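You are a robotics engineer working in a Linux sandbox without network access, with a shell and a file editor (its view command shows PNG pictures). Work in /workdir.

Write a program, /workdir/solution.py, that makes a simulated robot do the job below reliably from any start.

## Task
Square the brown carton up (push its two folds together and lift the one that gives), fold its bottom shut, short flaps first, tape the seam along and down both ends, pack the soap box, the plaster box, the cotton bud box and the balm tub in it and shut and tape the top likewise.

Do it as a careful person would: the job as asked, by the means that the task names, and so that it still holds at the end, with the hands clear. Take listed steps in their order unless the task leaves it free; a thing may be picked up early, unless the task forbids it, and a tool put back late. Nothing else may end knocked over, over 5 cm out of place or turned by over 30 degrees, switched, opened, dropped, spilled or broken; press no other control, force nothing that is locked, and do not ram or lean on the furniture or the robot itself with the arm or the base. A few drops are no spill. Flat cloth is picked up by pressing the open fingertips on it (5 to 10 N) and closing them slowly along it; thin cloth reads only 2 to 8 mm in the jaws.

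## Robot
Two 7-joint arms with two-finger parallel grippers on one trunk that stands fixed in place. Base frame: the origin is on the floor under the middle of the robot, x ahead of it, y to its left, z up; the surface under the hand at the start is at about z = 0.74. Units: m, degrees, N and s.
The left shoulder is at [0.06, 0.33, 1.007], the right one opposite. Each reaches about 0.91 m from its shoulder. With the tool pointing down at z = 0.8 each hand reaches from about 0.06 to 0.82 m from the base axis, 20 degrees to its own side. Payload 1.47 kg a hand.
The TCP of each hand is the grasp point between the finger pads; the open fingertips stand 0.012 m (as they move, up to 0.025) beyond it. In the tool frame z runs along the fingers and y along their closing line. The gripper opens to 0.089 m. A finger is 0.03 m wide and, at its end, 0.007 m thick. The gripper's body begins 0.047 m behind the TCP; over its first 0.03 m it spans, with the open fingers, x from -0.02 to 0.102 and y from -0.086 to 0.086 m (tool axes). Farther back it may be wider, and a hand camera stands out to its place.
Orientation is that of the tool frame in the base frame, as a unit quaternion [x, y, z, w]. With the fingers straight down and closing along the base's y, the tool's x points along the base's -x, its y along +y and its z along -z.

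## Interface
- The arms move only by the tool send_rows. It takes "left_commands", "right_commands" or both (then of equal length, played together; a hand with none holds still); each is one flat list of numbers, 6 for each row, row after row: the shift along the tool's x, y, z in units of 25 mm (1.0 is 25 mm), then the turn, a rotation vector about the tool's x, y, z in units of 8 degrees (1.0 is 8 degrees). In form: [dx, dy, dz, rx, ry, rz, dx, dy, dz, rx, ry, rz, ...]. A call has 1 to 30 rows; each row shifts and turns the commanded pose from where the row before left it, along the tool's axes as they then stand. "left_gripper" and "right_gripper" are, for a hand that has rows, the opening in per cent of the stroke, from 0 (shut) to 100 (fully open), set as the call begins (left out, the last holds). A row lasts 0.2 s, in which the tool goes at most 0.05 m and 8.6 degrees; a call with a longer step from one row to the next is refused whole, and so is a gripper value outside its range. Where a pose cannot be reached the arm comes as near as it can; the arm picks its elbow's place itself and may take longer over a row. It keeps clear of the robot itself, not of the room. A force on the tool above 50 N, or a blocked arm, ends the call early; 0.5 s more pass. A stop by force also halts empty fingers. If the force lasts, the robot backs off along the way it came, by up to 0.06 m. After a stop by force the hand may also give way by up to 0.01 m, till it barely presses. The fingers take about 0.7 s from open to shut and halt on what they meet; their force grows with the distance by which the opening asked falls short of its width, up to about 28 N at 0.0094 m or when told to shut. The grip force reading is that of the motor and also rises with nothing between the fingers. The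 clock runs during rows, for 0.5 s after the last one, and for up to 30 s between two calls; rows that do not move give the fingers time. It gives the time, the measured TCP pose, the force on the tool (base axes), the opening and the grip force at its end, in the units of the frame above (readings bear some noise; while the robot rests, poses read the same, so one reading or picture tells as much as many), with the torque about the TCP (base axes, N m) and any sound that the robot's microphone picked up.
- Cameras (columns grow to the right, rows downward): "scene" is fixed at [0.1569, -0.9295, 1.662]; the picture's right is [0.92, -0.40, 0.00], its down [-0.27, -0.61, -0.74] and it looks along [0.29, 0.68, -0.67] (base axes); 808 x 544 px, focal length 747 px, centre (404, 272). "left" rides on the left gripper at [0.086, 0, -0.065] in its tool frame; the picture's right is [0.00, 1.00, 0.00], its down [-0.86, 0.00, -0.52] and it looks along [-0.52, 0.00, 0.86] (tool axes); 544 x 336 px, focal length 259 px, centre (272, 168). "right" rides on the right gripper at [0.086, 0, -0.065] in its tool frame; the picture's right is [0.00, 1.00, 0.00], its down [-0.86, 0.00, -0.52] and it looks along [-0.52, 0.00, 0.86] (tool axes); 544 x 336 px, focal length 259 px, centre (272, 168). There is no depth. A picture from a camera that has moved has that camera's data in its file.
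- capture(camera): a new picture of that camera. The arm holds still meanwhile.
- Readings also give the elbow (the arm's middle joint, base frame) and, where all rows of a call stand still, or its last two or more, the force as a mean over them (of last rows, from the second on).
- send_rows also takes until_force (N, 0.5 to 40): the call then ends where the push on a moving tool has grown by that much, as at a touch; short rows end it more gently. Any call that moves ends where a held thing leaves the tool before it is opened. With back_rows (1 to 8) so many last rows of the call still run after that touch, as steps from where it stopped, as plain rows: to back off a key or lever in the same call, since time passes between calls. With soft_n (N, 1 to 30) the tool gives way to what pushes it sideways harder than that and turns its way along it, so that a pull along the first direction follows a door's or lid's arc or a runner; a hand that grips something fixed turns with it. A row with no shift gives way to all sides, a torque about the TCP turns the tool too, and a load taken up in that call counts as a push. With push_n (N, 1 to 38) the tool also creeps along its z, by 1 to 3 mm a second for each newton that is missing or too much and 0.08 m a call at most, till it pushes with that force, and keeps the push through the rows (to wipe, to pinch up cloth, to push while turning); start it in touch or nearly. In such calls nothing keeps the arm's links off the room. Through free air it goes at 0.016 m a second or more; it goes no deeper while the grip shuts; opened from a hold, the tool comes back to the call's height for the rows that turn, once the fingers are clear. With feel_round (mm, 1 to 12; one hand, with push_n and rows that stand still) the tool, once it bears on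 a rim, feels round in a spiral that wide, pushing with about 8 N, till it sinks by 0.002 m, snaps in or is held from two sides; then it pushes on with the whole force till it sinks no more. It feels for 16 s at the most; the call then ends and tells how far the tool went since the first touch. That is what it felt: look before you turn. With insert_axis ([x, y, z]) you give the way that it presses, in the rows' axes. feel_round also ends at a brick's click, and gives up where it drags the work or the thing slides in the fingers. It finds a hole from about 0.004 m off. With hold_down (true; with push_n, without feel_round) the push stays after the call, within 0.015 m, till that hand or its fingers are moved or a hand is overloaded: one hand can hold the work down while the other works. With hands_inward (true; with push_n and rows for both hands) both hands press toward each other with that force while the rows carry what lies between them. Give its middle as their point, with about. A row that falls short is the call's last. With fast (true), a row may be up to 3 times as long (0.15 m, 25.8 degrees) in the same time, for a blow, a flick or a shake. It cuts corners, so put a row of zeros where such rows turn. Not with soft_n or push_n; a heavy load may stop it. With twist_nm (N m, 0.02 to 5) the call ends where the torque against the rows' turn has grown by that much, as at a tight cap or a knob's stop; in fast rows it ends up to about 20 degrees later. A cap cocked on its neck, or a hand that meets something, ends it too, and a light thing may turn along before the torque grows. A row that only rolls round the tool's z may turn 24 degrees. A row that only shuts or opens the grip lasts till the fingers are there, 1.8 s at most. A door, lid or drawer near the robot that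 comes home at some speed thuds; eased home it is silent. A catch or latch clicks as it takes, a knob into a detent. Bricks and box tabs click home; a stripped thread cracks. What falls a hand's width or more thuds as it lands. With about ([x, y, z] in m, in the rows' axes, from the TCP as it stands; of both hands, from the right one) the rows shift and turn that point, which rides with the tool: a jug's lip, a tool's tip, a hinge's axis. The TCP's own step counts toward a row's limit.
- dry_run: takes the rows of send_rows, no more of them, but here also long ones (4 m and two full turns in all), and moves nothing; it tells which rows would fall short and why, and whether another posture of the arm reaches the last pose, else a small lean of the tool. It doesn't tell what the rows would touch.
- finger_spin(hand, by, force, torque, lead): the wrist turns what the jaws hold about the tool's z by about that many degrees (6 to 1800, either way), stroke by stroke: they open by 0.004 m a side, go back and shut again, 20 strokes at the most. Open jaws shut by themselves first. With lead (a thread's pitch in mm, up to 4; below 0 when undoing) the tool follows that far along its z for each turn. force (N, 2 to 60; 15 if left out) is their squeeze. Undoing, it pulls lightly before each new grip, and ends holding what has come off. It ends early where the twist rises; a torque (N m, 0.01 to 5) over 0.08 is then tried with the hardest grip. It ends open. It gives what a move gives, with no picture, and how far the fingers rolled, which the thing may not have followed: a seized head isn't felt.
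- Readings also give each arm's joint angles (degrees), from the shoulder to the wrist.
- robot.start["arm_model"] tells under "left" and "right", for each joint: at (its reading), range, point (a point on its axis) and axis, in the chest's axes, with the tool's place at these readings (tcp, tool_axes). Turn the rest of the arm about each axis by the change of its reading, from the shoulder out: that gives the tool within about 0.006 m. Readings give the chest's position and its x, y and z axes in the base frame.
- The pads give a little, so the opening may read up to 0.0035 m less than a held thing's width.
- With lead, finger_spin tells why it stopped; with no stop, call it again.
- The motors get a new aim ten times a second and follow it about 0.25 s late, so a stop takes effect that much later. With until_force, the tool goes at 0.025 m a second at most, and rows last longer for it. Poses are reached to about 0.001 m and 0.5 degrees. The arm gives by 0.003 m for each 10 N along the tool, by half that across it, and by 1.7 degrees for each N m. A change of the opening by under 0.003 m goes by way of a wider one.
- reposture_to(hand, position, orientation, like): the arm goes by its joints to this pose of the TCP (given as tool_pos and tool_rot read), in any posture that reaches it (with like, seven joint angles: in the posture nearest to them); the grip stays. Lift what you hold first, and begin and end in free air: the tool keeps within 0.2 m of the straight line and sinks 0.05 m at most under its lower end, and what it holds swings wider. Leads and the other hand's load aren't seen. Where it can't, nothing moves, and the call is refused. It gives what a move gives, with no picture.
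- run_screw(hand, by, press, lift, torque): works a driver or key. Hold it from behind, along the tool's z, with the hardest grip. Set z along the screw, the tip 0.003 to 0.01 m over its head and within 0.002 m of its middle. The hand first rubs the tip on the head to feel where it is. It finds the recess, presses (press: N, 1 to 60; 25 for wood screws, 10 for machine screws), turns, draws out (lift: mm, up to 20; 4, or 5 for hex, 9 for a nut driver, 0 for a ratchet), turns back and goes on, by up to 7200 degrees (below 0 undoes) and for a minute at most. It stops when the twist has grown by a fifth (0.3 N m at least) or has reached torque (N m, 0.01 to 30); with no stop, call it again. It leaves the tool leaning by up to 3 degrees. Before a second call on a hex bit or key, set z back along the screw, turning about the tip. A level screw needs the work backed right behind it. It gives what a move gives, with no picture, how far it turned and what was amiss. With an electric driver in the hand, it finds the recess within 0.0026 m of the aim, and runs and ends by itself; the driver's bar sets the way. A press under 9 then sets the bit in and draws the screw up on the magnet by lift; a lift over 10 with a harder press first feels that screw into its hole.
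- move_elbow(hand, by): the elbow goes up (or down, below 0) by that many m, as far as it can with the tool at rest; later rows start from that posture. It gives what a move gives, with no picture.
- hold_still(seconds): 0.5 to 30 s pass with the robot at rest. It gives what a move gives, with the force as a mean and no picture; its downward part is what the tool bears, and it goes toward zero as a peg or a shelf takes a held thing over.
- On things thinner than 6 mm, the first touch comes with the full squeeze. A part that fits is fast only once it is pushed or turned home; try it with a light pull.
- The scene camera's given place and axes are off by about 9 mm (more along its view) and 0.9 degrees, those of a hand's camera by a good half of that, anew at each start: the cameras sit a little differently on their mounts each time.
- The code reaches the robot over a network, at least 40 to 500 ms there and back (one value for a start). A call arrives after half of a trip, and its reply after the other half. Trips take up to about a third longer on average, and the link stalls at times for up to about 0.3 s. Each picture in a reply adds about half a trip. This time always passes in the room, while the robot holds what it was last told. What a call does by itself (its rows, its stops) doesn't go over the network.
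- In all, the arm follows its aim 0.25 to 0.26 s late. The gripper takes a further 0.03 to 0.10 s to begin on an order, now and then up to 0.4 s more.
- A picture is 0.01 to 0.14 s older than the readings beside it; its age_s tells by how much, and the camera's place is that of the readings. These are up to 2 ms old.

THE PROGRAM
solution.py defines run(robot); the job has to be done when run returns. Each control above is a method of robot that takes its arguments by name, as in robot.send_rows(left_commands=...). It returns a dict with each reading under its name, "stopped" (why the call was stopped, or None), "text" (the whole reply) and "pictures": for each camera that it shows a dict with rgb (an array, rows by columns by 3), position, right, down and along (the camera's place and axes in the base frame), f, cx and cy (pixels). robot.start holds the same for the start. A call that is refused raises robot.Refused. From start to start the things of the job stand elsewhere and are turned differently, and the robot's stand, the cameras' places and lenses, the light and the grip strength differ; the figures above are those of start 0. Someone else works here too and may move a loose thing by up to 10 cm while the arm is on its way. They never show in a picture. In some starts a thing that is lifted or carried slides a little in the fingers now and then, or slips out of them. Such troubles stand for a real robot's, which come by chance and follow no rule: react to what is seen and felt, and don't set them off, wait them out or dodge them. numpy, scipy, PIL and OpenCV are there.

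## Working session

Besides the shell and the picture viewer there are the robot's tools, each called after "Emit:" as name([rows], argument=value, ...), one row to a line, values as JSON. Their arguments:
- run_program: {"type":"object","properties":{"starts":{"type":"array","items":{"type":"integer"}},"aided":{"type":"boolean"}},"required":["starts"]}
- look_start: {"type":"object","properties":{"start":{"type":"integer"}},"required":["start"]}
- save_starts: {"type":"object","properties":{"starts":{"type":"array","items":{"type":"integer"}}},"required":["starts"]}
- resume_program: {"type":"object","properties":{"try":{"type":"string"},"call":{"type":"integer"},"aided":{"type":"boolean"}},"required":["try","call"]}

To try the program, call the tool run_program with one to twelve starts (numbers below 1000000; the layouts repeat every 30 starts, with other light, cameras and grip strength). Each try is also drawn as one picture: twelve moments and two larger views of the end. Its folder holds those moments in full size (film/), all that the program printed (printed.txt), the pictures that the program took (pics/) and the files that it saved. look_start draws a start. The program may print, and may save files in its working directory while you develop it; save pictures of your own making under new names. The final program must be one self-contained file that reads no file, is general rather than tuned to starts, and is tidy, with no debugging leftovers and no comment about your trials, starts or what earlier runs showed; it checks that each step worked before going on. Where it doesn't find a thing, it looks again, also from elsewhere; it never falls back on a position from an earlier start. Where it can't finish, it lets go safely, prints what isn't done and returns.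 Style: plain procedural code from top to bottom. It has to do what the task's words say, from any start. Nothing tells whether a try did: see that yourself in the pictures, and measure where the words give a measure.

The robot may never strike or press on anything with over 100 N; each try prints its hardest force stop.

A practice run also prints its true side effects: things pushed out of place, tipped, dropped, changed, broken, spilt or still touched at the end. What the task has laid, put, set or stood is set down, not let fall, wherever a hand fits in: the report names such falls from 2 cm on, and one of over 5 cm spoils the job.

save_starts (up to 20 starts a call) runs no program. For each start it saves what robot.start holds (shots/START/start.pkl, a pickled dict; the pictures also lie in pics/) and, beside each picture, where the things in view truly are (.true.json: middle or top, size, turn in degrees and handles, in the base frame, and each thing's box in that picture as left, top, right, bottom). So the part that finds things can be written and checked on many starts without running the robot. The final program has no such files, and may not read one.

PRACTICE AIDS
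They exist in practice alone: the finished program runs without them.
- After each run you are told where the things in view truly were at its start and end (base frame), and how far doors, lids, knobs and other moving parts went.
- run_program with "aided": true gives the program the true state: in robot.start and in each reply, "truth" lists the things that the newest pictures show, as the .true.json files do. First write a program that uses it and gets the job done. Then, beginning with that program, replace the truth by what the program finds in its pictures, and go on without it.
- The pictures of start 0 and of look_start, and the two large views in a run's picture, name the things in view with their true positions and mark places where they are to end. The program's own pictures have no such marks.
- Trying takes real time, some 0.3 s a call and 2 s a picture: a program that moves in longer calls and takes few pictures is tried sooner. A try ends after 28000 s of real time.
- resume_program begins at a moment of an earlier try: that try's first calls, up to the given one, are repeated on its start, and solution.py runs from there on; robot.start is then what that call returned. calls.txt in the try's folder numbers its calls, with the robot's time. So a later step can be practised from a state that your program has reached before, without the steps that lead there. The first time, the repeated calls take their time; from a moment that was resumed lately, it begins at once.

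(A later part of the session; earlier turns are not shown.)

```bash
cd /workdir; cat src/c_steps.py | head -330
```

```text
# ---------------------------------------------------------------- the carton

def approach_carton(poses_at, wrist=None, widths=None, others=()):
    """Bring the hands to poses over the carton and look, till the carton stays where it was seen."""
    for _ in range(4):
        box = S["box"]
        if wrist:
            rise()
            for hand, pose in poses_at(box).items():
                swing(hand, shifted(pose, Z * max(0, 1.0 - pose[0][2])), wrist)
        go(poses_at(box), rows=4, widths=widths)
        wrist, seen = None, see_carton(poses_at(box), others)
        if norm(seen["mid"] - box["mid"]) < 0.025 and seen["u"] @ box["u"] > cos(8):
            return seen
    raise Trouble("the carton does not stay in its place")


def look_down(hand, x, y, height=0.45, lean=0):
    """A view of a place on the table from high above, with the fingers open."""
    rise([hand])
    swing(hand, camera_pose(np.array([x, y, TABLE]), turn(Y, lean) @ -Z, height, -X), CAMERA_FAR)
    grip(hand, STROKE)
    return photo(hand)


def survey():
    """Find the flat carton, learn from it how the cameras sit, and pick the place to work at."""
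    for x in (0.47, 0.56, 0.42):
        S["mount"] = {hand: np.zeros(6) for hand in HANDS}
        views = [look_down("right", x, -0.17), look_down("left", x, 0.26)]
        flat = {"u": Y, "v": X, "angle": 2.0, "stance": "lying", "bottom": np.zeros(4), "top": np.zeros(4)}
        box = carton_in(views[:1], [{**flat, "mid": spot} for spot in blobs(views[0], coloured(views[0], "card"), TABLE + 0.007)], 42, 0.03)
        if box:
            go({hand: camera_pose(box["mid"] + 0.17 * side * Y, -Z, 0.38, turn(Z, -70 * side) @ -X) for hand, side in SIDES.items()})
            box = calibrate(views + [photo(hand) for hand in HANDS], box)
        if box:
            x, y = front_wall(box)[:2]
            S.update(box=box, work=np.array([max(0.405, x - 0.087), max(-0.135, y - 0.155), TABLE]))
            S.update(leaflet=np.array([x + 0.185, y - 0.05, TABLE]), shelf=np.array([x + 0.19, y - 0.235, 1.245]))
            S["home"] = (np.array([x + 0.08, y - 0.40, TABLE + GUN_HALF]), np.eye(3))
            return
    raise Trouble("the flat carton is not to be seen")


def front_wall(box):
    """The middle of the wall that a lying carton rests on, at the table's height."""
    point = box["mid"] + box["u"] * 0.075 * cos(box["angle"])
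    return np.array([point[0], point[1], TABLE])


def pressed_together(u, least):
    return min(side * reading(hand, "contact_force") @ u for hand, side in SIDES.items()) > least


def square_up():
    """Push the two folds together, lift the right one, and bend the walls past square so that they spring back to it."""
    gap = 0.030

    def left_edge(box, s, lean):
        axes = tool_axes(-sin(lean) * box["u"] - cos(lean) * Z, box["v"])
        return place(front_wall(box) + s * box["u"] + Z * (0.0003 + 0.014 * sin(lean)), axes, [0, 0.007, TIP])

    def right_edge(box, s, height, lean):
        axes = tool_axes(sin(lean) * box["u"] - cos(lean) * Z, box["v"])
        return place(front_wall(box) + s * box["u"] + Z * height, axes, [0, gap / 2, tip_length(gap)])

    def outside(box, margin, lift=0.0):
        start = box["angle"] if box["angle"] > 10 else 2
        return {"left": shifted(left_edge(box, 0.11 + margin, 10), Z * lift),
                "right": right_edge(box, -0.11 - 0.15 * cos(start) - margin, 0.008 + 0.15 * (sin(start) - sin(2)) + lift, 20)}

    box = approach_carton(lambda b: outside(b, 0.014, 0.07), CAMERA_FAR, {"left": 0, "right": gap})
    u, start = box["u"], box["angle"] if box["angle"] > 10 else 2
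    touch(outside(box, 0.014, 0.004))
    go(outside(box, 0.014), rows=2)
    squeeze = np.interp(start, [0, 10, 30, 80], [0.017, 0.017, 0.006, 0.002])
    go(outside(box, -squeeze), rows=10)
    if start < 10 and not pressed_together(u, 5):
        raise Trouble("the fingertips did not get the folds")
    (left, left_axes), (right, right_axes) = measured("left"), measured("right")
    left_fold = (left + left_axes @ [0, 0.007, TIP] - front_wall(box)) @ u
    hinge = (right + right_axes @ [0, gap / 2, tip_length(gap)] - front_wall(box)) @ u + 0.15 * cos(start)

    def opening(angle):
        slide = 0.04 * (angle - start) / (90 - start)
        push = np.interp(angle, [0, 10, 30, 80], [0.018, 0.018, 0.006, 0.002])
        sag = np.interp(angle, [0, 20, 60, 80], [0, 0, 0.005, 0.007])
        return {"left": left_edge(box, left_fold - slide - push, np.interp(angle, [20, 70], [10, 25])),
                "right": right_edge(box, hinge - slide + (push - 0.15) * cos(angle), 0.008 + 0.15 * (sin(angle) - sin(2)) - sag, 20)}

    def top_edge(angle, sag=None, lean=0):
        sag = np.interp(angle, [85, 110, 125], [0.005, 0.003, 0.001]) if sag is None else sag
        return {"right": right_edge(box, hinge - 0.04 - 0.15 * cos(angle), 0.0065 + 0.15 * sin(angle) - sag, lean)}

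    angles = np.r_[span(2, 15, 1.3), span(15, 80, 2.6)]
    sweep(opening, angles[angles > min(start, 79)])
    go({"left": shifted(S["left"], u * 0.002), **top_edge(86, 0.010, 10)}, rows=6)
    go({"left": shifted(S["left"], u * 0.003), **top_edge(92, 0.007, 2)}, rows=6)
    shift("left", u * 0.012 + Z * 0.004, rows=3)
    shift("left", u * 0.02 + Z * 0.06)
    shift("left", u * 0.10 + Z * 0.12)
    sweep(top_edge, span(92, 135, 3))
    wait(22)
    sweep(top_edge, span(135, 105, 3))
    go(top_edge(100, -0.02), rows=4)
    shift("right", -u * 0.10 + Z * 0.10)
    S["box"] = {**box, "mid": front_wall(box) - u * 0.04 + Z * MIDDLE["lying"], "angle": 90.0}
    box = approach_carton(over_ends, CAMERA_UP, others=[{"angle": angle} for angle in (2.0, 35.0, 65.0)])
    if abs(box["angle"] - 90) > 8:
        raise Trouble("the carton is not square")


def at_ends(point, u, tilt, reach):
    """Both hands with their fingertips on the end walls, reach from the point, swung by tilt about u."""
    down = turn(u, tilt) @ -Z
    return {hand: place(point + side * reach * u, tool_axes(-side * cos(38) * u + sin(38) * down, -down), [0.015, 0, tip_length(0.056)])
            for hand, side in SIDES.items()}


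def over_ends(box):
    return at_ends(np.array([box["mid"][0], box["mid"][1], 0.97]), box["u"], 0, 0.20)


def work_spot(stance):
    """Where the carton is to stand: within reach of both hands, and clear of the tape gun."""
    x, y = S["work"][:2]
    x, y = {"bottom up": (x, y), "lying": (x - 0.02, y + 0.04), "upright": (x, -0.085)}[stance]
    return np.array([x, max(y, S["home"][0][1] + 0.235), TABLE])


def in_place(box):
    return box["stance"] == S["stance"] and norm((box["mid"] - work_spot(S["stance"]))[:2]) < 0.03 and box["u"] @ Y > cos(13)


def approach_work(*arguments, **options):
    box = approach_carton(*arguments, **options)
    if not in_place(box):
        raise Trouble("the carton has left the place of work")
    return box


def carry_carton(tilt, end_tilt, stance):
    """Press the carton between the hands, turn it about its length and set it down at the place of work."""
    spot, above = work_spot(stance), 0.03 if stance == "upright" else 0.0
    box = approach_carton(over_ends, CAMERA_UP, dict.fromkeys(HANDS, 0.052))
    S["stance"] = stance
    if box["stance"] == stance:
        if in_place(box):
            return
        tilt = end_tilt = 0
    u, hold = box["u"], box["mid"] + Z * above
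    rest = spot + Z * MIDDLE[stance] + turn(Y, end_tilt - tilt) @ Z * above

    def carried(k, lift):
        point = hold + (rest - hold) * k
        swung = abs(end_tilt - tilt) * k
        point[2] = TABLE + (hold[2] - TABLE) * cos(swung) + (rest[2] - TABLE) * sin(swung) + lift
        return at_ends(point, unit(u + (Y - u) * k), tilt + (end_tilt - tilt) * k, 0.107)

    touch(at_ends(hold + Z * 0.04, u, tilt, 0.15))
    touch(at_ends(hold, u, tilt, 0.128))
    go(carried(0, 0), step=0.004)
    if not pressed_together(u, 3):
        raise Trouble("the hands do not hold the carton")
    # The fingers open a little on the way, so that one of them may lift off the wall without ending the move.
    stations = [(0, 0.008), (0, 0.016)] + [(k, 0.016) for k in span(0, 1, 0.05)] + [(1, lift) for lift in span(0.016, 0, 0.003)]
    sweep(lambda station: carried(*station), stations, dict.fromkeys(HANDS, 0.056))
    go(at_ends(rest, Y, end_tilt, 0.12), step=0.004, widths=dict.fromkeys(HANDS, 0.06))
    go(at_ends(rest + Z * 0.03, Y, end_tilt, 0.15), step=0.015)
    S["box"] = {**box, "mid": spot + Z * MIDDLE[stance], "u": Y, "v": X, "stance": stance}
    if approach_carton(over_ends, others=[{"stance": box["stance"]}])["stance"] != stance:
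        raise Trouble("the carton did not come to stand " + stance)


def folded(box, *angles):
    """The carton's upper flaps, folded in by these angles: left, right, front, back."""
    return {upper_end(box): np.array(angles, float)}


def fold_short_flaps():
    """Fold both short flaps in together, far enough and for long enough that they stay down."""
    def pressing(box, angle, off=0.0, lift=0.0):
        poses = {}
        for hand, side in SIDES.items():
            inward = -side * box["u"]
            along, out = sin(angle) * inward + cos(angle) * Z, sin(angle) * Z - cos(angle) * inward
            point = box["mid"] - 0.1115 * inward + Z * (0.047 + lift) + 0.055 * along + (0.0015 + off) * out
            edge = -0.015 * np.clip((105 - angle) / 15, -1, 1)
            poses[hand] = place(point, tool_axes(sin(15) * inward - cos(15) * Z, -inward), [edge, 0, TIP])
        return poses

    def hovering(box):
        return pressing(box, 0, 0.03, 0.07)

    box = approach_work(hovering, CAMERA_OUT, {"left": 0, "right": 0})
    deepest = 138 if box["stance"] == "upright" else 142
    touch(pressing(box, 0, 0.025))
    go(pressing(box, 0), step=0.008)
    sweep(lambda angle: pressing(box, angle), np.r_[span(0, 130, 6), span(130, deepest, 3)])
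    wait(30)
    sweep(lambda angle: pressing(box, angle), span(deepest, 60, 6))
    go(pressing(box, 45, lift=0.07), step=0.02)
    S["box"] = {**box, **folded(box, 86, 86, 0, 0)}
    box = approach_carton(hovering, others=[folded(box, *angles, 0, 0) for angles in ((10, 86), (86, 10), (10, 10))])
    if min(box[upper_end(box)][:2]) < 60:
        raise Trouble("a short flap does not stay down")


def from_near(box):
    """The left hand's axes for holding the seam, leaning back out of the tape gun's way."""
    back = sin(28) * box["u"] - cos(28) * box["v"]
    return tool_axes(-sin(55) * back - cos(55) * Z, -back)


def on_seam(box, s, lift):
    """The left hand with one open fingertip on each long flap."""
    return place(box["mid"] + s * box["u"] + Z * (HALF_H + lift), from_near(box), [-0.015, 0, tip_length(0.06)])


def fold_long_flaps():
    """Fold both long flaps shut and leave the left hand holding them."""
    def pressing(box, angle, off=0.0, lift=0.0):
        u, poses = box["u"], {}
        for hand, side in SIDES.items():
            inward = side * box["v"]
            along, out = sin(angle) * inward + cos(angle) * Z, sin(angle) * Z - cos(angle) * inward
            hinge = box["mid"] - 0.0765 * inward - u * (0.05 if side > 0 else 0.091) + Z * (0.051 + lift)
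            point = hinge + ((0.062 if side > 0 else 0.059) + 0.003 * cos(angle)) * along + (off + np.interp(angle, [0, 32], [0.008, 0.0015])) * out
            # One corner of each fingertip keeps its place on the flap: sliding would drag the carton about.
            axes = from_near(box) if side > 0 else tool_axes(sin(28) * u - cos(28) * Z + sin(8) * box["v"], -u)
            poses[hand] = place(point, axes, [-0.015 * side, 0.007 * np.sign(axes[:, 1] @ inward), TIP])
        return poses

    def hovering(box):
        return pressing(box, 0, 0.02, 0.07)

    rise()
    swing("right", shifted(hovering(S["box"])["right"], Z * 0.03 - Y * 0.05), CAMERA_OUT)
    swing("left", shifted(hovering(S["box"])["left"], Z * 0.04 + Y * 0.12), FROM_NEAR)
    box = approach_work(hovering, widths={"left": 0, "right": 0}, others=[folded(S["box"], 86, 86, long, long) for long in (0, 50, 90)])
    u, v = box["u"], box["v"]
    touch(pressing(box, 0, 0.02))
    go(pressing(box, 0), step=0.008)
    if not sweep(lambda angle: pressing(box, angle), span(0, 94, 5), until_force=25):
        S["jammed"] = True
        raise Trouble("the long flaps jam on the short ones")
    for width in (0.02, 0.04, 0.06):
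        point = box["mid"] - 0.059 * u - 0.019 * v + Z * 0.056
        go({"left": place(point, from_near(box), [-0.015, width / 2 + 0.0035, tip_length(width)])}, rows=2, widths={"left": width})
    go({"left": on_seam(box, -0.031, -0.010)}, rows=3)
    S["way out"]["left"] = [on_seam(box, -0.031, 0.06)]
    shift("right", Z * 0.02, step=0.005)
    shift("right", Z * 0.09 - u * 0.09)
    S["box"] = {**box, **folded(box, 90, 90, 90, 90)}
    see_carton(["right"])
    check_hold()


def check_hold():
    """The left hand has to press on the flaps with both fingertips, one on each side of the seam."""
    (position, axes), force = measured("left"), reading("left", "contact_force")
    tips = axes @ [-0.015, 0, tip_length(0.06)]
    moment, aside = reading("left", "moment") - np.cross(tips, force), (position + tips - S["box"]["mid"]) @ S["box"]["v"]
    if force[2] < 6 or abs(np.cross(Z, moment) @ axes[:, 1]) > 0.025 * force[2] or abs(aside) > 0.012:
        raise Trouble("the long flaps are not held shut")


# ---------------------------------------------------------------- the tape gun

def about_nose(gun, angle, lean, lift=0.0, at=GUN_GRIP):
    """The right hand at the handle of a gun that lay on either face and is tipped up about its nose."""
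    face = np.sign(gun[1][2, 2])
    axes, mirror = gun[1] * [1, face, face], [1, face, 1]
    point = gun[0] + axes @ (GUN_NOSE * mirror + turn(Y, angle) @ ((at - GUN_NOSE) * mirror)) + Z * lift
    return {"right": place(point, axes @ turn(Y, -lean) @ np.diag([face, -face, -1]), [0, 0, 0.0245])}


def level(gun):
    """The pose of a gun that lies on a face, without the tilt that a fit leaves."""
    return np.array([gun[0][0], gun[0][1], TABLE + GUN_HALF]), tool_axes(Z * gun[1][2, 2], gun[1][:, 0])


def lift_gun(gun):
    """Pinch the handle lightly, tip the gun up till it hangs from the fingers, then grip it hard."""
    for _ in range(3):
        go(about_nose(gun, 0, 0, 0.2), widths={"right": 0.056})
        touch(about_nose(gun, 0, 0, 0.07))
        guess, gun = gun, gun_in([photo("right")], [gun])
        if gun is None:
            raise Trouble("the tape gun is no longer where it was")
        gun = level(gun)
        if norm(gun[0] - guess[0]) < 0.015:
            break
    if not S["astray"]:
        S["home"] = gun
    touch(about_nose(gun, 0, 0, 0.04))
    touch(about_nose(gun, 0, 0), 6)
    go(about_nose(gun, 0, 0), rows=5, widths={"right": 0.0187})
    if not 0.0195 < reading("right", "width") < 0.026:
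        grip("right", 0.056)
        raise Trouble("the fingers did not get the gun's handle")
    S["astray"], S["holding"]["right"], S["held"] = "tape gun", (0.012, None), held([0, 0, 0.028, 90 + 7 * gun[1][2, 2], 0, 0])
    sweep(lambda angle: about_nose(gun, angle, 0.52 * angle), span(0, 65, 2.5))
    grip("right", 0)
    go(about_nose(gun, 65, 0.52 * 65, 0.04), step=0.01)
    wait(0.5)
    S["closed"] = reading("right", "width")
    check_seat()


def pinched():
    """The point of the gun that lies between the fingertips."""
    return S["held"][1].T @ ([0, 0, 0.0245] - S["held"][0])


def check_seat():
    seen, slid = see_held_gun(), GUN_GRIP[0] - pinched()[0]
    if not seen or slid > 0.018:
        S["way out"]["right"] = [shifted(pose, Z * max(slid, 0)) for pose in S["way out"]["right"]]
        raise Trouble("the tape gun does not hang in the fingers as it should")


def take_gun():
    for ahead, aside in ((0, 0), (0.08, 0.08), (-0.08, -0.08)):
        view = look_down("right", min(S["home"][0][0] + ahead, 0.7), S["home"][0][1] + aside, 0.42)
        gun = gun_in([view], gun_guesses(view, [np.eye(3)]))
        if gun:
            return lift_gun(level(gun))
    raise Trouble("the tape gun is not to be seen")
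```

```bash
cd /workdir; cat src/c_steps.py | tail -n +331
```

```text
def return_gun():
    """Stand the gun on its nose where it lay, and lay it down with a light grip."""
    def laying(angle, lift=0.0):
        lean = np.degrees(np.arctan2(S["held"][1][2, 0], S["held"][1][0, 0])) - 60
        # The nose slides ahead by about a centimetre as the gun goes down.
        gun = shifted(S["home"], -0.011 * S["home"][1][:, 0])
        return about_nose(gun, angle, lean * angle / 60, lift, pinched())

    go(laying(60, 0.06), step=0.02, spin=5)
    see_held_gun()
    go(laying(60, 0.025), step=0.02, spin=3)
    go(laying(60, -0.006), step=0.005, until_force=3)
    sweep(laying, span(60, 3, 2.5), {"right": 0.0187})
    go(laying(0, -0.004), step=0.003, until_force=4)
    release("right", 0.056)
    shift("right", Z * 0.07, step=0.02)
    gun = gun_in([photo("right")], [S["home"]])
    rise(["right"])
    if gun is None or not at_home(gun):
        raise Trouble("the tape gun is not back in its place")
    S["astray"] = None


def at_home(gun):
    return norm(gun[0] - S["home"][0]) < 0.025 and norm(rotvec(gun[1] @ S["home"][1].T)) < np.radians(12)


def gun_at(box, s, height, lean, aside=0.0):
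    """The right hand's pose for the roller's middle at s along the seam and a height over the shut flaps."""
    ahead = -box["u"]
    axes = tool_axes(box["v"], -cos(lean) * ahead - sin(lean) * Z)
    point = box["mid"] + s * ahead + Z * (HALF_H + height) + aside * box["v"]
    return {"right": place(point, axes @ S["held"][1].T, S["held"][0] + S["held"][1] @ ROLLER)}


def roller_state(box, lean):
    """Where the roller is, and the force on it: as a vector, and as an angle from the first wall's normal."""
    position, axes = measured("right")
    origin, gun = axes @ S["held"][0], axes @ S["held"][1]
    arm, weight = origin + gun @ ROLLER, -Z * GUN_WEIGHT
    moment = reading("right", "moment") - np.cross(origin + gun @ GUN_MASS_AT, weight)
    force = unit(arm) * ((reading("right", "contact_force") - weight) @ unit(arm)) + np.cross(moment, arm) / (arm @ arm)
    force -= box["v"] * (force @ box["v"])
    if norm(force) > 18:
        raise Trouble("the roller is caught")
    at = position + arm - box["mid"]
    return {"s": -at @ box["u"], "height": at[2] - HALF_H, "aside": at @ box["v"], "force": force, "lean": lean,
            "angle": (np.degrees(np.arctan2(force[2], force @ box["u"])) + 90) % 360 - 90}


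def roll(box, state, by, angle, push, lean=None):
    """Move the roller on, pressing it with push on a face whose normal has that angle."""
    lean = state["lean"] if lean is None else lean
    ahead = -box["u"]

    def give(force, lean):
        along = cos(lean) * ahead + sin(lean) * Z
        return 0.0026 * force - 0.0021 * along * (along @ force)

    if reading("right", "width") > S["closed"] + 0.0012:
        # The load pries the fingers open: more of it would only turn the gun in them.
        push = min(push, max(norm(state["force"]), 4.5))
    roller = S["held"][0] + S["held"][1] @ ROLLER
    point = S["right"][0] + S["right"][1] @ roller + by - 0.5 * state["aside"] * box["v"]
    point += give(state["force"], state["lean"]) - give(push * (sin(angle) * Z - cos(angle) * ahead), lean)
    pose = place(point, turn(np.cross(Z, ahead), state["lean"] - lean) @ S["right"][1], roller)
    rows = int(max(norm(pose[0] - S["right"][0]) / 0.006, abs(lean - state["lean"]) / 2.5)) + 1
    play({"right": between(S["right"], pose, rows) + [pose] * 3})
    return roller_state(box, lean)


def bring_gun(box):
    """Carry the gun to the carton's left end: low and behind the carton, or over it where there is no room."""
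    aside, low = min(0.16, S["leaflet"][0] - 0.045 - box["mid"][0]), TABLE + 0.05 - box["mid"][2] - HALF_H
    if aside > 0.135:
        way = [(0.17, low, 50, aside), (-0.10, low, 45, aside), (-0.175, low, 62, aside - 0.02), (-0.175, -0.06, 76, 0.06)]
    else:
        way = [(0.22, 0.03, 45, 0.09), (0.03, 0.03, 42, 0.08), (-0.16, 0.03, 50, 0.08), (-0.16, -0.02, 72, 0.03)]
    for station in way + [(-0.15, -0.06, 86, 0)]:
        advance("right", gun_at(box, *station)["right"], step=0.03, spin=5)
    check_seat()
    advance("right", gun_at(box, -0.15, -0.06, 86)["right"], rows=3)


def tape_seam():
    """Roll tape up the left wall, along the seam and down the right wall, and cut it."""
    box, stay = S["box"], np.zeros(3)
    u, v = box["u"], box["v"]
    check_hold()
    state = roll(box, roller_state(box, 86), -u * 0.025, 0, 1)
    for push in (2.5, 3, 3.5, 4, 4.5, 5, 5.5):
        state = roll(box, state, stay, 0, push)
    while state["height"] < -0.014 or state["angle"] < 20 and state["height"] < 0.015:
        if state["height"] < -0.04:
            S["heard"].clear()
        state = roll(box, state, Z * np.clip(-0.004 - state["height"], 0.005, 0.0125), 0, 5.5)
    S["way out"]["right"].append(gun_at(box, -0.145, 0.01, 86)["right"])
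    for _ in range(16):
        if state["angle"] < 76:
            a = np.clip(state["angle"], 0, 90)
            b = min(a + 30, 90)
            state = roll(box, state, ROLLER_R * ((cos(b) - cos(a)) * u + (sin(b) - sin(a)) * Z), b, 5.5)
    for _ in range(2):
        state = roll(box, state, -u * 0.012, 90, 7)
    if state["s"] < -0.1 or state["force"] @ u > 4:
        raise Trouble("the roller did not get over the edge")
    shift("left", Z * 0.03, step=0.004)
    shift("left", -v * 0.12, step=0.02)
    S["way out"]["left"] = [S["left"]]
    state = roller_state(box, 86)
    while state["s"] < 0.085:
        S["way out"]["right"] = [gun_at(box, 0.20, 0.04, 45)["right"], shifted(S["right"], Z * 0.05)]
        state = roll(box, state, -u * 0.02, 90, 6.5, np.interp(state["s"] + 0.02, [-0.085, 0.085], [86, 25]))
        if state["height"] < -0.005:
            raise Trouble("the roller is off the seam")
    go({"left": shifted(on_seam(box, 0.06, 0.02), -v * 0.12)}, step=0.02)
    go({"left": on_seam(box, 0.06, 0.02)}, step=0.02)
    go({"left": on_seam(box, 0.06, -0.010)}, step=0.005)
    S["way out"] = {"left": [on_seam(box, 0.06, 0.03)], "right": [gun_at(box, 0.20, 0.0, 45)["right"], gun_at(box, 0.15, 0.03, 25)["right"]]}
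    state = roller_state(box, state["lean"])
    while state["force"][2] > 2.5 and state["s"] < 0.14:
        state = roll(box, state, -u * 0.004, 90, 5.5, 25)
    state = roll(box, state, -u * 0.003 - Z * 0.012, 180, 0, 8)
    S["way out"]["right"] = [gun_at(box, 0.20, -0.03, 55)["right"], gun_at(box, 0.16, -0.03, 20)["right"]]
    for _ in range(5):
        if -state["force"] @ u < 4.7:
            state = roll(box, state, -Z * max(0.014 + state["height"], 0), 180, 5.5)
    for depth in (0.016, 0.026, 0.037):
        state = roll(box, state, -Z * max(depth + state["height"], 0), 180, 5.5)
    # A second strip closes any gap in the first, wherever it parts itself.
    S["rolled"] = "snap" not in S["heard"] or upper_end(box) in S["strips"]
    S["strips"].append(upper_end(box))
    state = roll(box, state, -Z * (0.052 + state["height"]), 180, 5.5)
    S["heard"].clear()
    for lean in (25, 40, 45, 50, 55):
        if "snap" not in S["heard"]:
            state = roll(box, state, stay, 180, 4.5, lean)
    roll(box, state, stay, 180, 0)
    shift("right", -u * 0.03, step=0.005)
    go(gun_at(box, 0.20, -0.03, 55), step=0.015, spin=4)
    shift("left", Z * 0.03, step=0.005)
    S["way out"] = {hand: [] for hand in HANDS}
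    upright = tool_axes(-Z, S["left"][1][:, 0])
    go({"left": (S["left"][0] + Z * 0.05, upright)}, step=0.02, spin=6)
    go({"left": (box["mid"] * [1, 1, 0] + u * 0.14 + Z * 1.02, upright)}, step=0.03)


def shut_and_tape():
    """Fold the long flaps shut, tape them, put the gun back and look the tape over."""
    if S.pop("jammed", False):
        fold_short_flaps()
    if not S["rolled"]:
        fold_long_flaps()
        take_gun()
        bring_gun(S["box"])
        tape_seam()
        return_gun()
    box = approach_carton(over_ends, CAMERA_UP)
    rolled, S["rolled"] = S["rolled"], False
    if not rolled or not all(taped(view, box) for view in S["views"]):
        raise Trouble("the tape does not run in one piece from end wall to end wall")


# ---------------------------------------------------------------- the goods

def find_good(name):
    """Look for one of the goods to the left of the carton, from one place after another."""
    x, y = S["work"][0] + 0.08, S["box"]["mid"][1] + 0.37
    for ahead, aside, lean in ((0, 0, 18), (0.1, 0, 0), (-0.1, 0, 18), (0, -0.15, 10)):
        good = good_in([look_down("left", x + ahead, y + aside, 0.42, lean)], name)
        if good:
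            return good
    S["astray"] = name
    raise Trouble("the %s is not to be seen" % name)


def between_fingers(name):
    """The point of the left hand, level with its fingertips, that is on the upright axis of a held good."""
    return np.array([0 if name == "balm tub" else -OFF_MIDDLE, 0, tip_length(GOODS[name][0])])


def over_good(name, good, lift):
    """The left hand across the width of one of the goods, with the camera on the side away from the arm."""
    along = X if name == "balm tub" else good[1][:, 1]
    along = along * np.sign(along @ (good[0] - shoulder("left")))
    point = np.array([good[0][0], good[0][1], TRAY_TOP + 0.009 + lift])
    return {"left": place(point, tool_axes(-Z, along), between_fingers(name))}


def handy(name, good):
    """Whether one of the goods lies flat to the left of the carton, with room for the hand."""
    flat = good[1][2, 2] > cos(12) and good[0][2] < TABLE + 0.036
    return flat and good[0][1] > S["box"]["mid"][1] + HALF_L and room([over_good(name, good, 0)["left"]], GOODS[name][0] + 0.022) > 0.004


def in_carton(good):
    at = good[0] - S["box"]["mid"]
    return abs(at @ S["box"]["u"]) < HALF_L and abs(at @ S["box"]["v"]) < HALF_W and at[2] < 0.02


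def take_good(name):
    """Grip one of the goods and lift it."""
    width = GOODS[name][0]
    good = find_good(name)
    for _ in range(7):
        if not handy(name, good):
            S["astray"] = name
            raise Trouble("the %s does not lie ready to be gripped" % name)
        go(over_good(name, good, 0.12), widths={"left": width + 0.022})
        go(over_good(name, good, 0.07), step=0.03)
        guess, good = good, good_in([photo("left")], name)
        if good is None or norm((good[0] - guess[0])[:2]) > 0.015:
            good = good or find_good(name)
        elif go(over_good(name, good, 0.04), until_force=6) and go(over_good(name, good, 0), until_force=6):
            break
        else:
            # A finger stands on a neighbour: slide it into the gap, and widen the gap to both sides.
            shift("left", -Z * 0.003, rows=3)
            closing = S["left"][1][:, 1]
            side = closing * np.sign(np.cross(Z, reading("left", "moment")) @ closing)
            shift("left", -0.024 * side, step=0.003)
            shift("left", 0.024 * side, step=0.003)
            shift("left", Z * 0.03, step=0.01)
    else:
        raise Trouble("the fingers find no room beside the " + name)
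    grip("left", width - 0.008)
    if abs(reading("left", "width") - width) > 0.0045:
        grip("left", width + 0.022)
        raise Trouble("the fingers did not get the " + name)
    S["astray"], S["holding"]["left"] = name, (width - 0.006, S["left"])
    go(over_good(name, good, 0.08), step=0.02)


def inside(box, end, aside, lift, lean=0.0, pitch=6.0, along=0.05):
    """The left hand in one half of the carton, with its fingertips at a lift over the floor and its camera toward the other half."""
    u, v = end * box["u"], box["v"]
    point = box["mid"] * [1, 1, 0] + along * u + aside * v + Z * (CARTON_FLOOR + lift)
    return place(point, tool_axes(sin(pitch) * u + sin(lean) * v - cos(lean) * Z, -u), [0, 0, tip_length(0.05)])


def free_quarters():
    """The quarters of the carton's floor that are still empty, each as an end and a side, the far side first."""
    return [quarter for quarter in product((-1, 1), (1, -1)) if quarter not in S["packed"].values()]


def put_in(name, end, side):
    """Carry one of the goods into a quarter of the carton and set it on the floor."""
    take_good(name)
    x, y = S["left"][0][:2]
    go({"left": (np.array([max(x - 0.04, min(x, S["work"][0])), y, 0.98]), S["left"][1])}, step=0.03)
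    halfway = turn(Z, (heading(S["left"][1]) - 90 * end) / 2) @ X
    go({"left": (np.array([S["work"][0], S["box"]["mid"][1] + 0.2, 1.0]), tool_axes(-Z, halfway))}, step=0.03, spin=6)
    box = approach_work(lambda b: {"left": inside(b, end, 0, 0.215, 0, 0), "right": over_ends(b)["right"]})
    tips, holding = S["left"][0] + S["left"][1] @ between_fingers(name), S["holding"]["left"]
    good = good_in(S["views"][:1], name, tips[2] - 0.009, [np.eye(3)])
    if good and norm((good[0] - tips)[:2]) > 0.011:
        raise Trouble("the %s sits off its place in the fingers" % name)
    # The hand is nearly as wide as the carton: it leans, so that its knuckles pass the flaps' edges one after the other.
    lean = 16 * side
    for aside, lift in ((0.028, 0.19), (0.029, 0.104), (0.016, 0.096), (0.016, 0.075)):
        advance("left", inside(box, end, aside * side, lift, lean), touch, force=7, spin=3)
    for along, aside, spare in ((0.05, 0.025, 0.008), (0.056, 0.025, 0.012), (0.056, 0.029, 0.015)):
        above, low, down = ({"left": inside(box, end, aside * side, lift, lean, along=along)} for lift in (0.062, 0.028, 0.01))
        go(above, step=0.006, spin=3)
        if go(low, until_force=7):
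            go(down, step=0.004, until_force=3)
            release("left", GOODS[name][0] + spare)
            go(above, step=0.008)
            go({"left": inside(box, end, 0, 0.06)}, rows=8, widths={"left": 0})
            if reading("left", "width") < 0.01:
                S["packed"][name] = (end, side)
                return leave_carton(box, end)
            S["holding"]["left"] = holding
    raise Trouble("the %s does not come to lie on the carton's floor" % name)


def leave_carton(box, end):
    go({"left": inside(box, end, 0, 0.085)}, step=0.015)
    go({"left": inside(box, end, 0, 0.215)}, step=0.025)
    S["way out"]["left"] = []


def push_to_wall(name, end, good):
    """Push one of the goods to the carton's far wall with the shut fingers."""
    box = S["box"]
    aside = ((good_shape(name, good)[0] - box["mid"]) @ box["v"]).min() - 0.021
    aside, lean = max(aside, -0.05), np.interp(aside, [-0.05, -0.03], [-26, -11])
    for lift in (0.1, 0.06):
        advance("left", inside(box, end, 0, lift), touch, force=7)
    go({"left": inside(box, end, aside, 0.05, lean)}, step=0.008, spin=3)
    if go({"left": inside(box, end, aside, 0.012, lean)}, until_force=7):
        go({"left": inside(box, end, 0.062 - GOODS[name][0], 0.012, 4)}, step=0.004, spin=3)
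    leave_carton(box, end)


def pack(name):
    """Put one of the goods into the carton. One on the far side is then pushed to the wall, to leave room for the fingers."""
    if name not in S["packed"]:
        put_in(name, *free_quarters()[0])
    end, side = S["packed"][name]
    for pushes_left in (3, 2, 1, 0):
        box = approach_work(lambda b: {"left": inside(b, end, 0, 0.215), "right": over_ends(b)["right"]}, widths={"left": 0})
        good = good_in(S["views"][:1], name, CARTON_FLOOR)
        if good is None or not in_carton(good):
            S["astray"] = name
            raise Trouble("the %s is not seen in the carton" % name)
        S["astray"] = None
        if side < 0 or (good[0] - box["mid"]) @ box["v"] > 0.039 or not pushes_left:
            return
        push_to_wall(name, end, good)
```

```bash
cd /workdir; cat src/d_mend.py
```

```text
# ---------------------------------------------------------------- putting things right

def let_go():
    """Draw the hands back, put down what they hold, and lift them clear."""
    S.update({hand: measured(hand) for hand in HANDS})
    for hand in ("right", "left"):
        if not S["way out"][hand] and S[hand][0][2] < 1.0:
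            shift(hand, 0.035 * (Z if hand in S["holding"] else -S[hand][1][:, 2]), step=0.01)
        while S["way out"][hand]:
            go({hand: S["way out"][hand].pop()}, step=0.012, spin=3)
    rise(["left"])
    for hand, (least, taken_at) in list(S["holding"].items()):
        if taken_at:
            go({hand: shifted(taken_at, Z * 0.22)}, step=0.03, spin=6)
            go({hand: shifted(taken_at, Z * 0.08)}, step=0.03)
            go({hand: taken_at}, until_force=4)
            release(hand, least + 0.025)
        else:
            return_gun()
    rise(height=1.06)


def find_carton():
    """Look for the carton from above, in any stance and with its flaps at any fold that a broken-off step may leave."""
    box = S["box"]
    others = [{"angle": angle} for angle in (2.0, 35.0, 65.0, 90.0) if box["stance"] == "lying"]
    others += [{"stance": stance} for stance in STANCES if box["angle"] > 70]
    others += [folded(box, short, short, long, long) for short, long in ((0, 0), (85, 0), (85, 50), (90, 90))]
    for ahead, reach in ((0, 0.09), (0.1, 0.18), (-0.08, 0.18)):
        views = [look_down(hand, box["mid"][0] + ahead, box["mid"][1] + 0.2 * SIDES[hand]) for hand in HANDS]
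        found = carton_in(views, [nudge_box({**box, **other}, np.zeros(8)) for other in [{}] + others], 45, reach)
        if found:
            S["box"] = found
            return
    raise Trouble("the carton is not to be seen")


def look_twice(hand, spot):
    """Two views of a spot on the table, from places where the carton does not hide it."""
    box, views = S["box"], []
    target = np.array([np.clip(spot[0], 0.3, 0.7), spot[1], TABLE + 0.03])
    ahead, along = (target - box["mid"]) @ box["v"], (target - box["mid"]) @ box["u"]
    if abs(ahead) < HALF_W and abs(along) < HALF_L:
        middle, aside = (target + box["mid"]) / 2, 0.06 * box["u"]
    elif abs(along) - HALF_L > abs(ahead) - HALF_W:
        middle, aside = target + 0.04 * np.sign(along) * box["u"], 0.08 * box["v"]
    else:
        middle, aside = target + 0.04 * np.sign(ahead) * box["v"], 0.08 * box["u"]
    out = (middle - shoulder(hand)) * [1, 1, 0]
    x, y, _ = middle - unit(out) * max(0, norm(out) - 0.57)
    if y < S["shelf"][1] + 0.15:
        x = min(x, S["shelf"][0] - 0.05 - abs(aside[0]))
    for side in (1, -1):
        eye = np.array([max(x, 0.38 + abs(aside[0])), y, TABLE + 0.46]) + side * aside
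        with suppress(S["robot"].Refused):
            swing(hand, off_shelf(camera_pose(target, target - eye, norm(target - eye), -X)), CAMERA_FAR)
        views.append(photo(hand))
    return views


def find_stray(hand, name, near):
    """Look for a thing that may lie anyhow: first where it was lost, then all round the carton, and at last from right above it."""
    tilts = [turn(Y, pitch) @ turn(X, roll) for pitch, roll in product((0, 25, 50, -20), range(0, 360, 45))]
    (x, y, z), other = S["box"]["mid"], HANDS[hand == "left"]
    swing(other, (np.array([0.35, 0.42 * SIDES[other], 1.06]), tool_axes(-Z, X)), CAMERA_FAR)
    spots, thing = [near, (x + 0.1, y + 0.15), (x + 0.1, y - 0.15), (x, y + 0.3 * SIDES[hand]), (x - 0.11, y)], None
    while spots:
        spot, glimpse = spots.pop(0), thing
        views = S["views"] = look_twice(hand, spot)
        if name in GOODS:
            thing = good_in(views, name) or good_in(views[::-1], name)
        else:
            floors = product(views, (TABLE, z + HALF_H))
            thing = gun_in(views, [guess for view, floor in floors for guess in gun_guesses(view, tilts, floor)])
        if glimpse or thing and norm(thing[0][:2] - spot[:2]) < 0.04:
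            return thing or glimpse
        if thing:
            spots.insert(0, thing[0])
    raise Trouble("the %s is not to be seen" % name)


def distances(points):
    """How far each of the points is from the leaflet and the carton."""
    leaflet = points - S["leaflet"]
    gaps = [np.maximum(leaflet @ [-cos(36), 0, sin(36)], np.abs(leaflet[:, 1]) - 0.27)]
    for part in carton_shape(S["box"]):
        edges = part[[4, 2, 1]] - part[0]
        gaps.append(np.linalg.norm(points - part[0] - np.clip((points - part[0]) @ edges.T / (edges ** 2).sum(1), 0, 1) @ edges, axis=1))
    return np.min(gaps, 0)


def room(poses, width):
    """How far a hand that is this wide open stays from the table, the leaflet and the carton."""
    half = [(x, width / 2 + 0.003, z, 0.005) for x in (-0.011, 0.011) for z in (0.018, 0.0)]
    half += [(0, width / 2 + 0.015, -0.035, 0.014), (0, 0.04 + 0.38 * width, -0.055, 0.012), (0, 0.028, -0.07, 0.026), (0, 0.022, -0.105, 0.033)]
    balls = np.vstack([half, np.array(half) * [1, -1, 1, 1], [(0, 0, -0.15, 0.043), (-0.042, 0, -0.106, 0.022), (0.095, 0, -0.086, 0.025)]])
    at = np.vstack([position + balls[:, :3] @ axes.T for position, axes in poses])
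    return (np.minimum(distances(at), at[:, 2] - TABLE) - np.tile(balls[:, 3], len(poses))).min()


def reachable(hand, poses):
    """Whether the arm can go through these poses one after the other."""
    try:
        joints = posture(hand, poses[0], CAMERA_FAR)
        for a, b in zip(poses, poses[1:]):
            for pose in between(a, b, 3):
                joints = solve(hand, pose, joints)
    except Trouble:
        return False
    return True


def reach_in(hand, points, closings, opening, depth=0.0, leans=lambda fingers: True):
    """Bring the fingertips a depth past the first of the points, closing along one of the lines.

    The hand is as upright as there is room for at all the points. Returns whether there was room."""
    options = []
    for closing, sign, pitch, roll in product(closings, (1, -1), range(-45, 46, 15), range(-30, 31, 10)):
        axes = closing_along(sign * closing, -Z) @ turn(Y, pitch) @ turn(X, roll)
        poses = [place(point, axes, [0, 0, tip_length(opening - 0.02) - depth]) for point in points]
        arms = [norm(position - WRIST * axes[:, 2] - shoulder(hand)) for position, _ in poses]
        if axes[0, 0] > -0.1 and axes[2, 2] < -0.6 and leans(axes[:, 2]) and 0.3 < min(arms) <= max(arms) < 0.68:
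            spare = room([shifted(pose, -back * axes[:, 2]) for pose, back in product(poses, (0, 0.03, 0.06, 0.1))], opening)
            if spare > -0.003:
                options.append((2 * abs(roll) + abs(pitch) + 50 * axes[2, 2] - 8000 * min(spare, 0.008), poses))
    for _, poses in sorted(options, key=lambda option: option[0]):
        ready = shifted(poses[0], -0.1 * poses[0][1][:, 2])
        high = shifted(off_shelf(ready), Z * max(0, 1.02 - ready[0][2]))
        if reachable(hand, [high, ready] + poses):
            swing(hand, high, CAMERA_FAR)
            grip(hand, opening)
            advance(hand, off_shelf(ready), touch)
            advance(hand, ready, touch)
            advance(hand, poses[0], touch, force=6)
            return True
    return False


def seize(hand, point, closings, width, *how):
    """Grip a stray thing of this width and draw it up. Returns whether there was room for the hand."""
    if not reach_in(hand, [point], closings, width + 0.02, *how):
        return False
    grip(hand, 0)
    if abs(reading(hand, "width") - width) > 0.012:
        grip(hand, width + 0.02)
        raise Trouble("the fingers did not get the stray thing")
    S["holding"][hand], S["way out"][hand] = (width - 0.012, S[hand]), []
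    shift(hand, -0.1 * S[hand][1][:, 2], step=0.008)
    return True


def shove(hand, parts, middle, goal):
    """Push a stray thing that lies too close to the carton to be gripped into the open, as nearly toward the goal as there is room for."""
    corners, outlines = np.vstack(parts), [cv2.convexHull(np.float32(part[:, :2])) for part in parts]
    middle = np.array([middle[0], middle[1], TABLE + 0.016])
    for way in sorted((turn(Z, yaw) @ X for yaw in range(0, 360, 15)), key=lambda way: way @ (middle - goal)):
        start, end = middle, middle + 0.05 * way
        while max(cv2.pointPolygonTest(outline, start[:2], True) for outline in outlines) > -0.024:
            start = start - 0.004 * way
        gaps = [distances(corners + far * way).min() for far in (0, 0.03, 0.06, 0.1)]
        if min(gaps) > min(gaps[0], 0.02) - 0.005 and end[0] + 0.05 * way[0] > min(middle[0], S["work"][0]) - 0.01:
            if reach_in(hand, [start, middle, end], [way, np.cross(Z, way)], 0):
                shift(hand, end - start, until_force=12)
                S["way out"][hand] = []
                shift(hand, -0.015 * way, step=0.005)
                shift(hand, -0.1 * S[hand][1][:, 2], step=0.015)
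                return rise(height=1.06)
    raise Trouble("the hand finds no room beside the stray thing")


def set_down(hand, spot, end_heading, height, toward=0 * Y):
    """Carry what the hand has seized to a spot, over the carton if need be, and lower it till the fingertips are at about the height.

    A thing that stood on edge is leant toward one side, so that it comes to lie flat."""
    (start, axes), width, mid = S[hand], reading(hand, "width"), S["box"]["mid"]
    crossing = (start - mid)[1] * np.sign((spot - mid)[1]) < HALF_L + 0.08
    high = np.vstack(carton_shape(S["box"]))[:, 2].max() + 0.17 if crossing else 0.96
    axes = closing_along(axes[:, 1] * [1, 1, 0], axes[:, 2])
    yaw = np.clip(end_heading, -110, 110) - heading(axes)
    leant = Rotation.from_rotvec(np.radians(42) * np.cross(Z, toward)).as_matrix()
    end = place(np.array([spot[0], spot[1], TABLE + height]), leant @ turn(Z, yaw) @ axes, [0, 0, TIP])
    go({hand: off_shelf(S[hand])}, step=0.02)
    for k in (0, 0.5, 1):
        point = (start + (end[0] - start) * k) * [1, 1, 0] + Z * high
        outward = tool_axes(cos(22) * -Z + sin(22) * unit((point - shoulder(hand)) * [1, 1, 0]), turn(Z, yaw * k) @ axes[:, 0])
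        go({hand: off_shelf((point, outward))}, step=0.02, spin=5)
    go({hand: shifted(end, Z * 0.13)}, step=0.02, spin=5)
    go({hand: end}, until_force=3)
    go({hand: end}, until_force=5, widths={hand: width - 0.003})
    release(hand, width + 0.025)
    shift(hand, -0.08 * end[1][:, 2], step=0.01)
    rise(height=1.06)


def fetch_gun(near):
    """Bring a tape gun that fell back to its place, the right way up. It is turned over at a free spot beside that place."""
    home = S["home"]
    free = np.array([S["leaflet"][0] - 0.155, home[0][1] - 0.03, TABLE + GUN_HALF])
    for _ in range(9):
        gun = find_stray("right", "tape gun", near)
        if at_home(gun):
            return
        (nose, across, face), hub, near = gun[1].T, gun[0] + gun[1] @ GUN_HUB, free
        if face[2] < -0.97 and norm(gun[0] - free) < 0.05 and nose[0] < -cos(30):
            lift_gun(level(gun))
            return_gun()
            continue
        if abs(face[2]) > 0.75:
            # The side plate covers the handle's neck where it lies uppermost.
            neck = np.array([-0.05 if face[2] > 0 else -0.062, GUN_GRIP[1], 0])
            if seize("right", gun[0] + gun[1] @ neck, [across], 0.021, 0.01, lambda fingers: fingers @ nose > -0.1):
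                goal = home if face[2] > 0 else (free, turn(Y, 180))
                yaw = (heading(goal[1]) - heading(gun[1]) + 180) % 360 - 180
                set_down("right", goal[0] + goal[1] @ neck, heading(S["right"][1]) + yaw, 0.018)
                continue
        elif seize("right", hub, [face], 2 * GUN_HALF, -0.02, lambda fingers: fingers @ nose < 0.5):
            set_down("right", free, 0, 0.05, Y * np.sign(face @ S["right"][1][:, 1]))
            continue
        shove("right", gun_shape(gun), hub, home[0])
        near = hub
    raise Trouble("the tape gun cannot be brought back")


def fetch_good(name, near):
    """Lay one of the goods that fell flat on a free spot. One that fell into the carton stays there if it lies flat or cannot be gripped."""
    width, _, height = GOODS[name]
    for _ in range(7):
        good = find_stray("left", name, near)
        flat, tall = abs(good[1][2, 2]) > cos(45), np.abs(good[1][2]) @ GOODS[name]
        S["packed"].pop(name, None)
        quarter = min(free_quarters(), key=lambda quarter: -quarter[0] * (good[0] - S["box"]["mid"]) @ S["box"]["u"])
        if in_carton(good) and good[0][2] + tall / 2 < CARTON_FLOOR + height + 0.012:
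            S["packed"][name] = quarter
        if name in S["packed"] or handy(name, good):
            return
        if name == "balm tub" and flat:
            closings = [good[1] @ turn(Z, yaw) @ X for yaw in range(0, 180, 30)]
        else:
            closings = [good[1][:, 0 if flat else 2]]
        others = [other[0] for other in (good_in(S["views"][:1], other) for other in GOODS if other != name) if other]
        spots = [S["box"]["mid"] + [x, y, 0] for x, y in product((0.06, 0.11, 0.16), (0.25, 0.31, 0.37, 0.43, 0.49))]
        near = max(spots, key=lambda spot: min([0.14] + [norm((other - spot)[:2]) for other in others]))
        if seize("left", good[0], closings, width if flat else height, 0.02 - tall / 2):
            set_down("left", near, 0, 0.005, Y * (not flat))
        elif in_carton(good):
            S["packed"][name] = quarter
            return
        else:
            shove("left", good_shape(name, good), good[0], near)
            near = good[0]
    raise Trouble("the %s cannot be brought back" % name)


# ---------------------------------------------------------------- the job

def attempt(step, *arguments):
    """Do a step. Where it goes wrong, put things in order and do it again. Returns whether it was done."""
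    for tries in range(7):
        try:
            if tries:
                let_go()
            if tries and "box" in S:
                find_carton()
                if S["astray"] == "tape gun":
                    fetch_gun(S["lost at"])
                elif S["astray"]:
                    fetch_good(S["astray"], S["lost at"])
                S["astray"] = None
                if step is not carry_carton and S["stance"] != "lying" and not in_place(S["box"]):
                    if S["box"]["stance"] != S["stance"]:
                        raise Trouble("the carton has fallen over")
                    carry_carton(0, 0, S["stance"])
            step(*arguments)
            return True
        except (Trouble, S["robot"].Refused) as trouble:
            print("Trouble:", trouble)
            S["lost at"] = S["right" if S["astray"] == "tape gun" else "left"][0]
    return False


def run(robot):
    S.clear()
    S.update({"robot": robot, "now": robot.start, "heard": [], "white": {}, "holding": {}, "way out": {hand: [] for hand in HANDS},
              "shelf": np.array([2.0, 0, 0]), "astray": None, "stance": "lying", "rolled": False, "strips": [], "packed": {}})
    S.update({hand: measured(hand) for hand in HANDS})
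    steps = [("find the carton", survey), ("square the carton", square_up),
             ("stand it bottom up", carry_carton, -10, 80, "bottom up"),
             ("fold the bottom's short flaps", fold_short_flaps), ("shut and tape the bottom", shut_and_tape),
             ("lay it on its side", carry_carton, 80, -10, "lying"), ("stand it upright", carry_carton, 80, -10, "upright"),
             *[("pack the " + name, pack, name) for name in GOODS],
             ("fold the top's short flaps", fold_short_flaps), ("shut and tape the top", shut_and_tape)]
    while steps and attempt(*steps[0][1:]):
        steps.pop(0)
    if steps:
        print("Not done:", ", ".join(step[0] for step in steps))
        with suppress(Trouble, robot.Refused):
            let_go()
```

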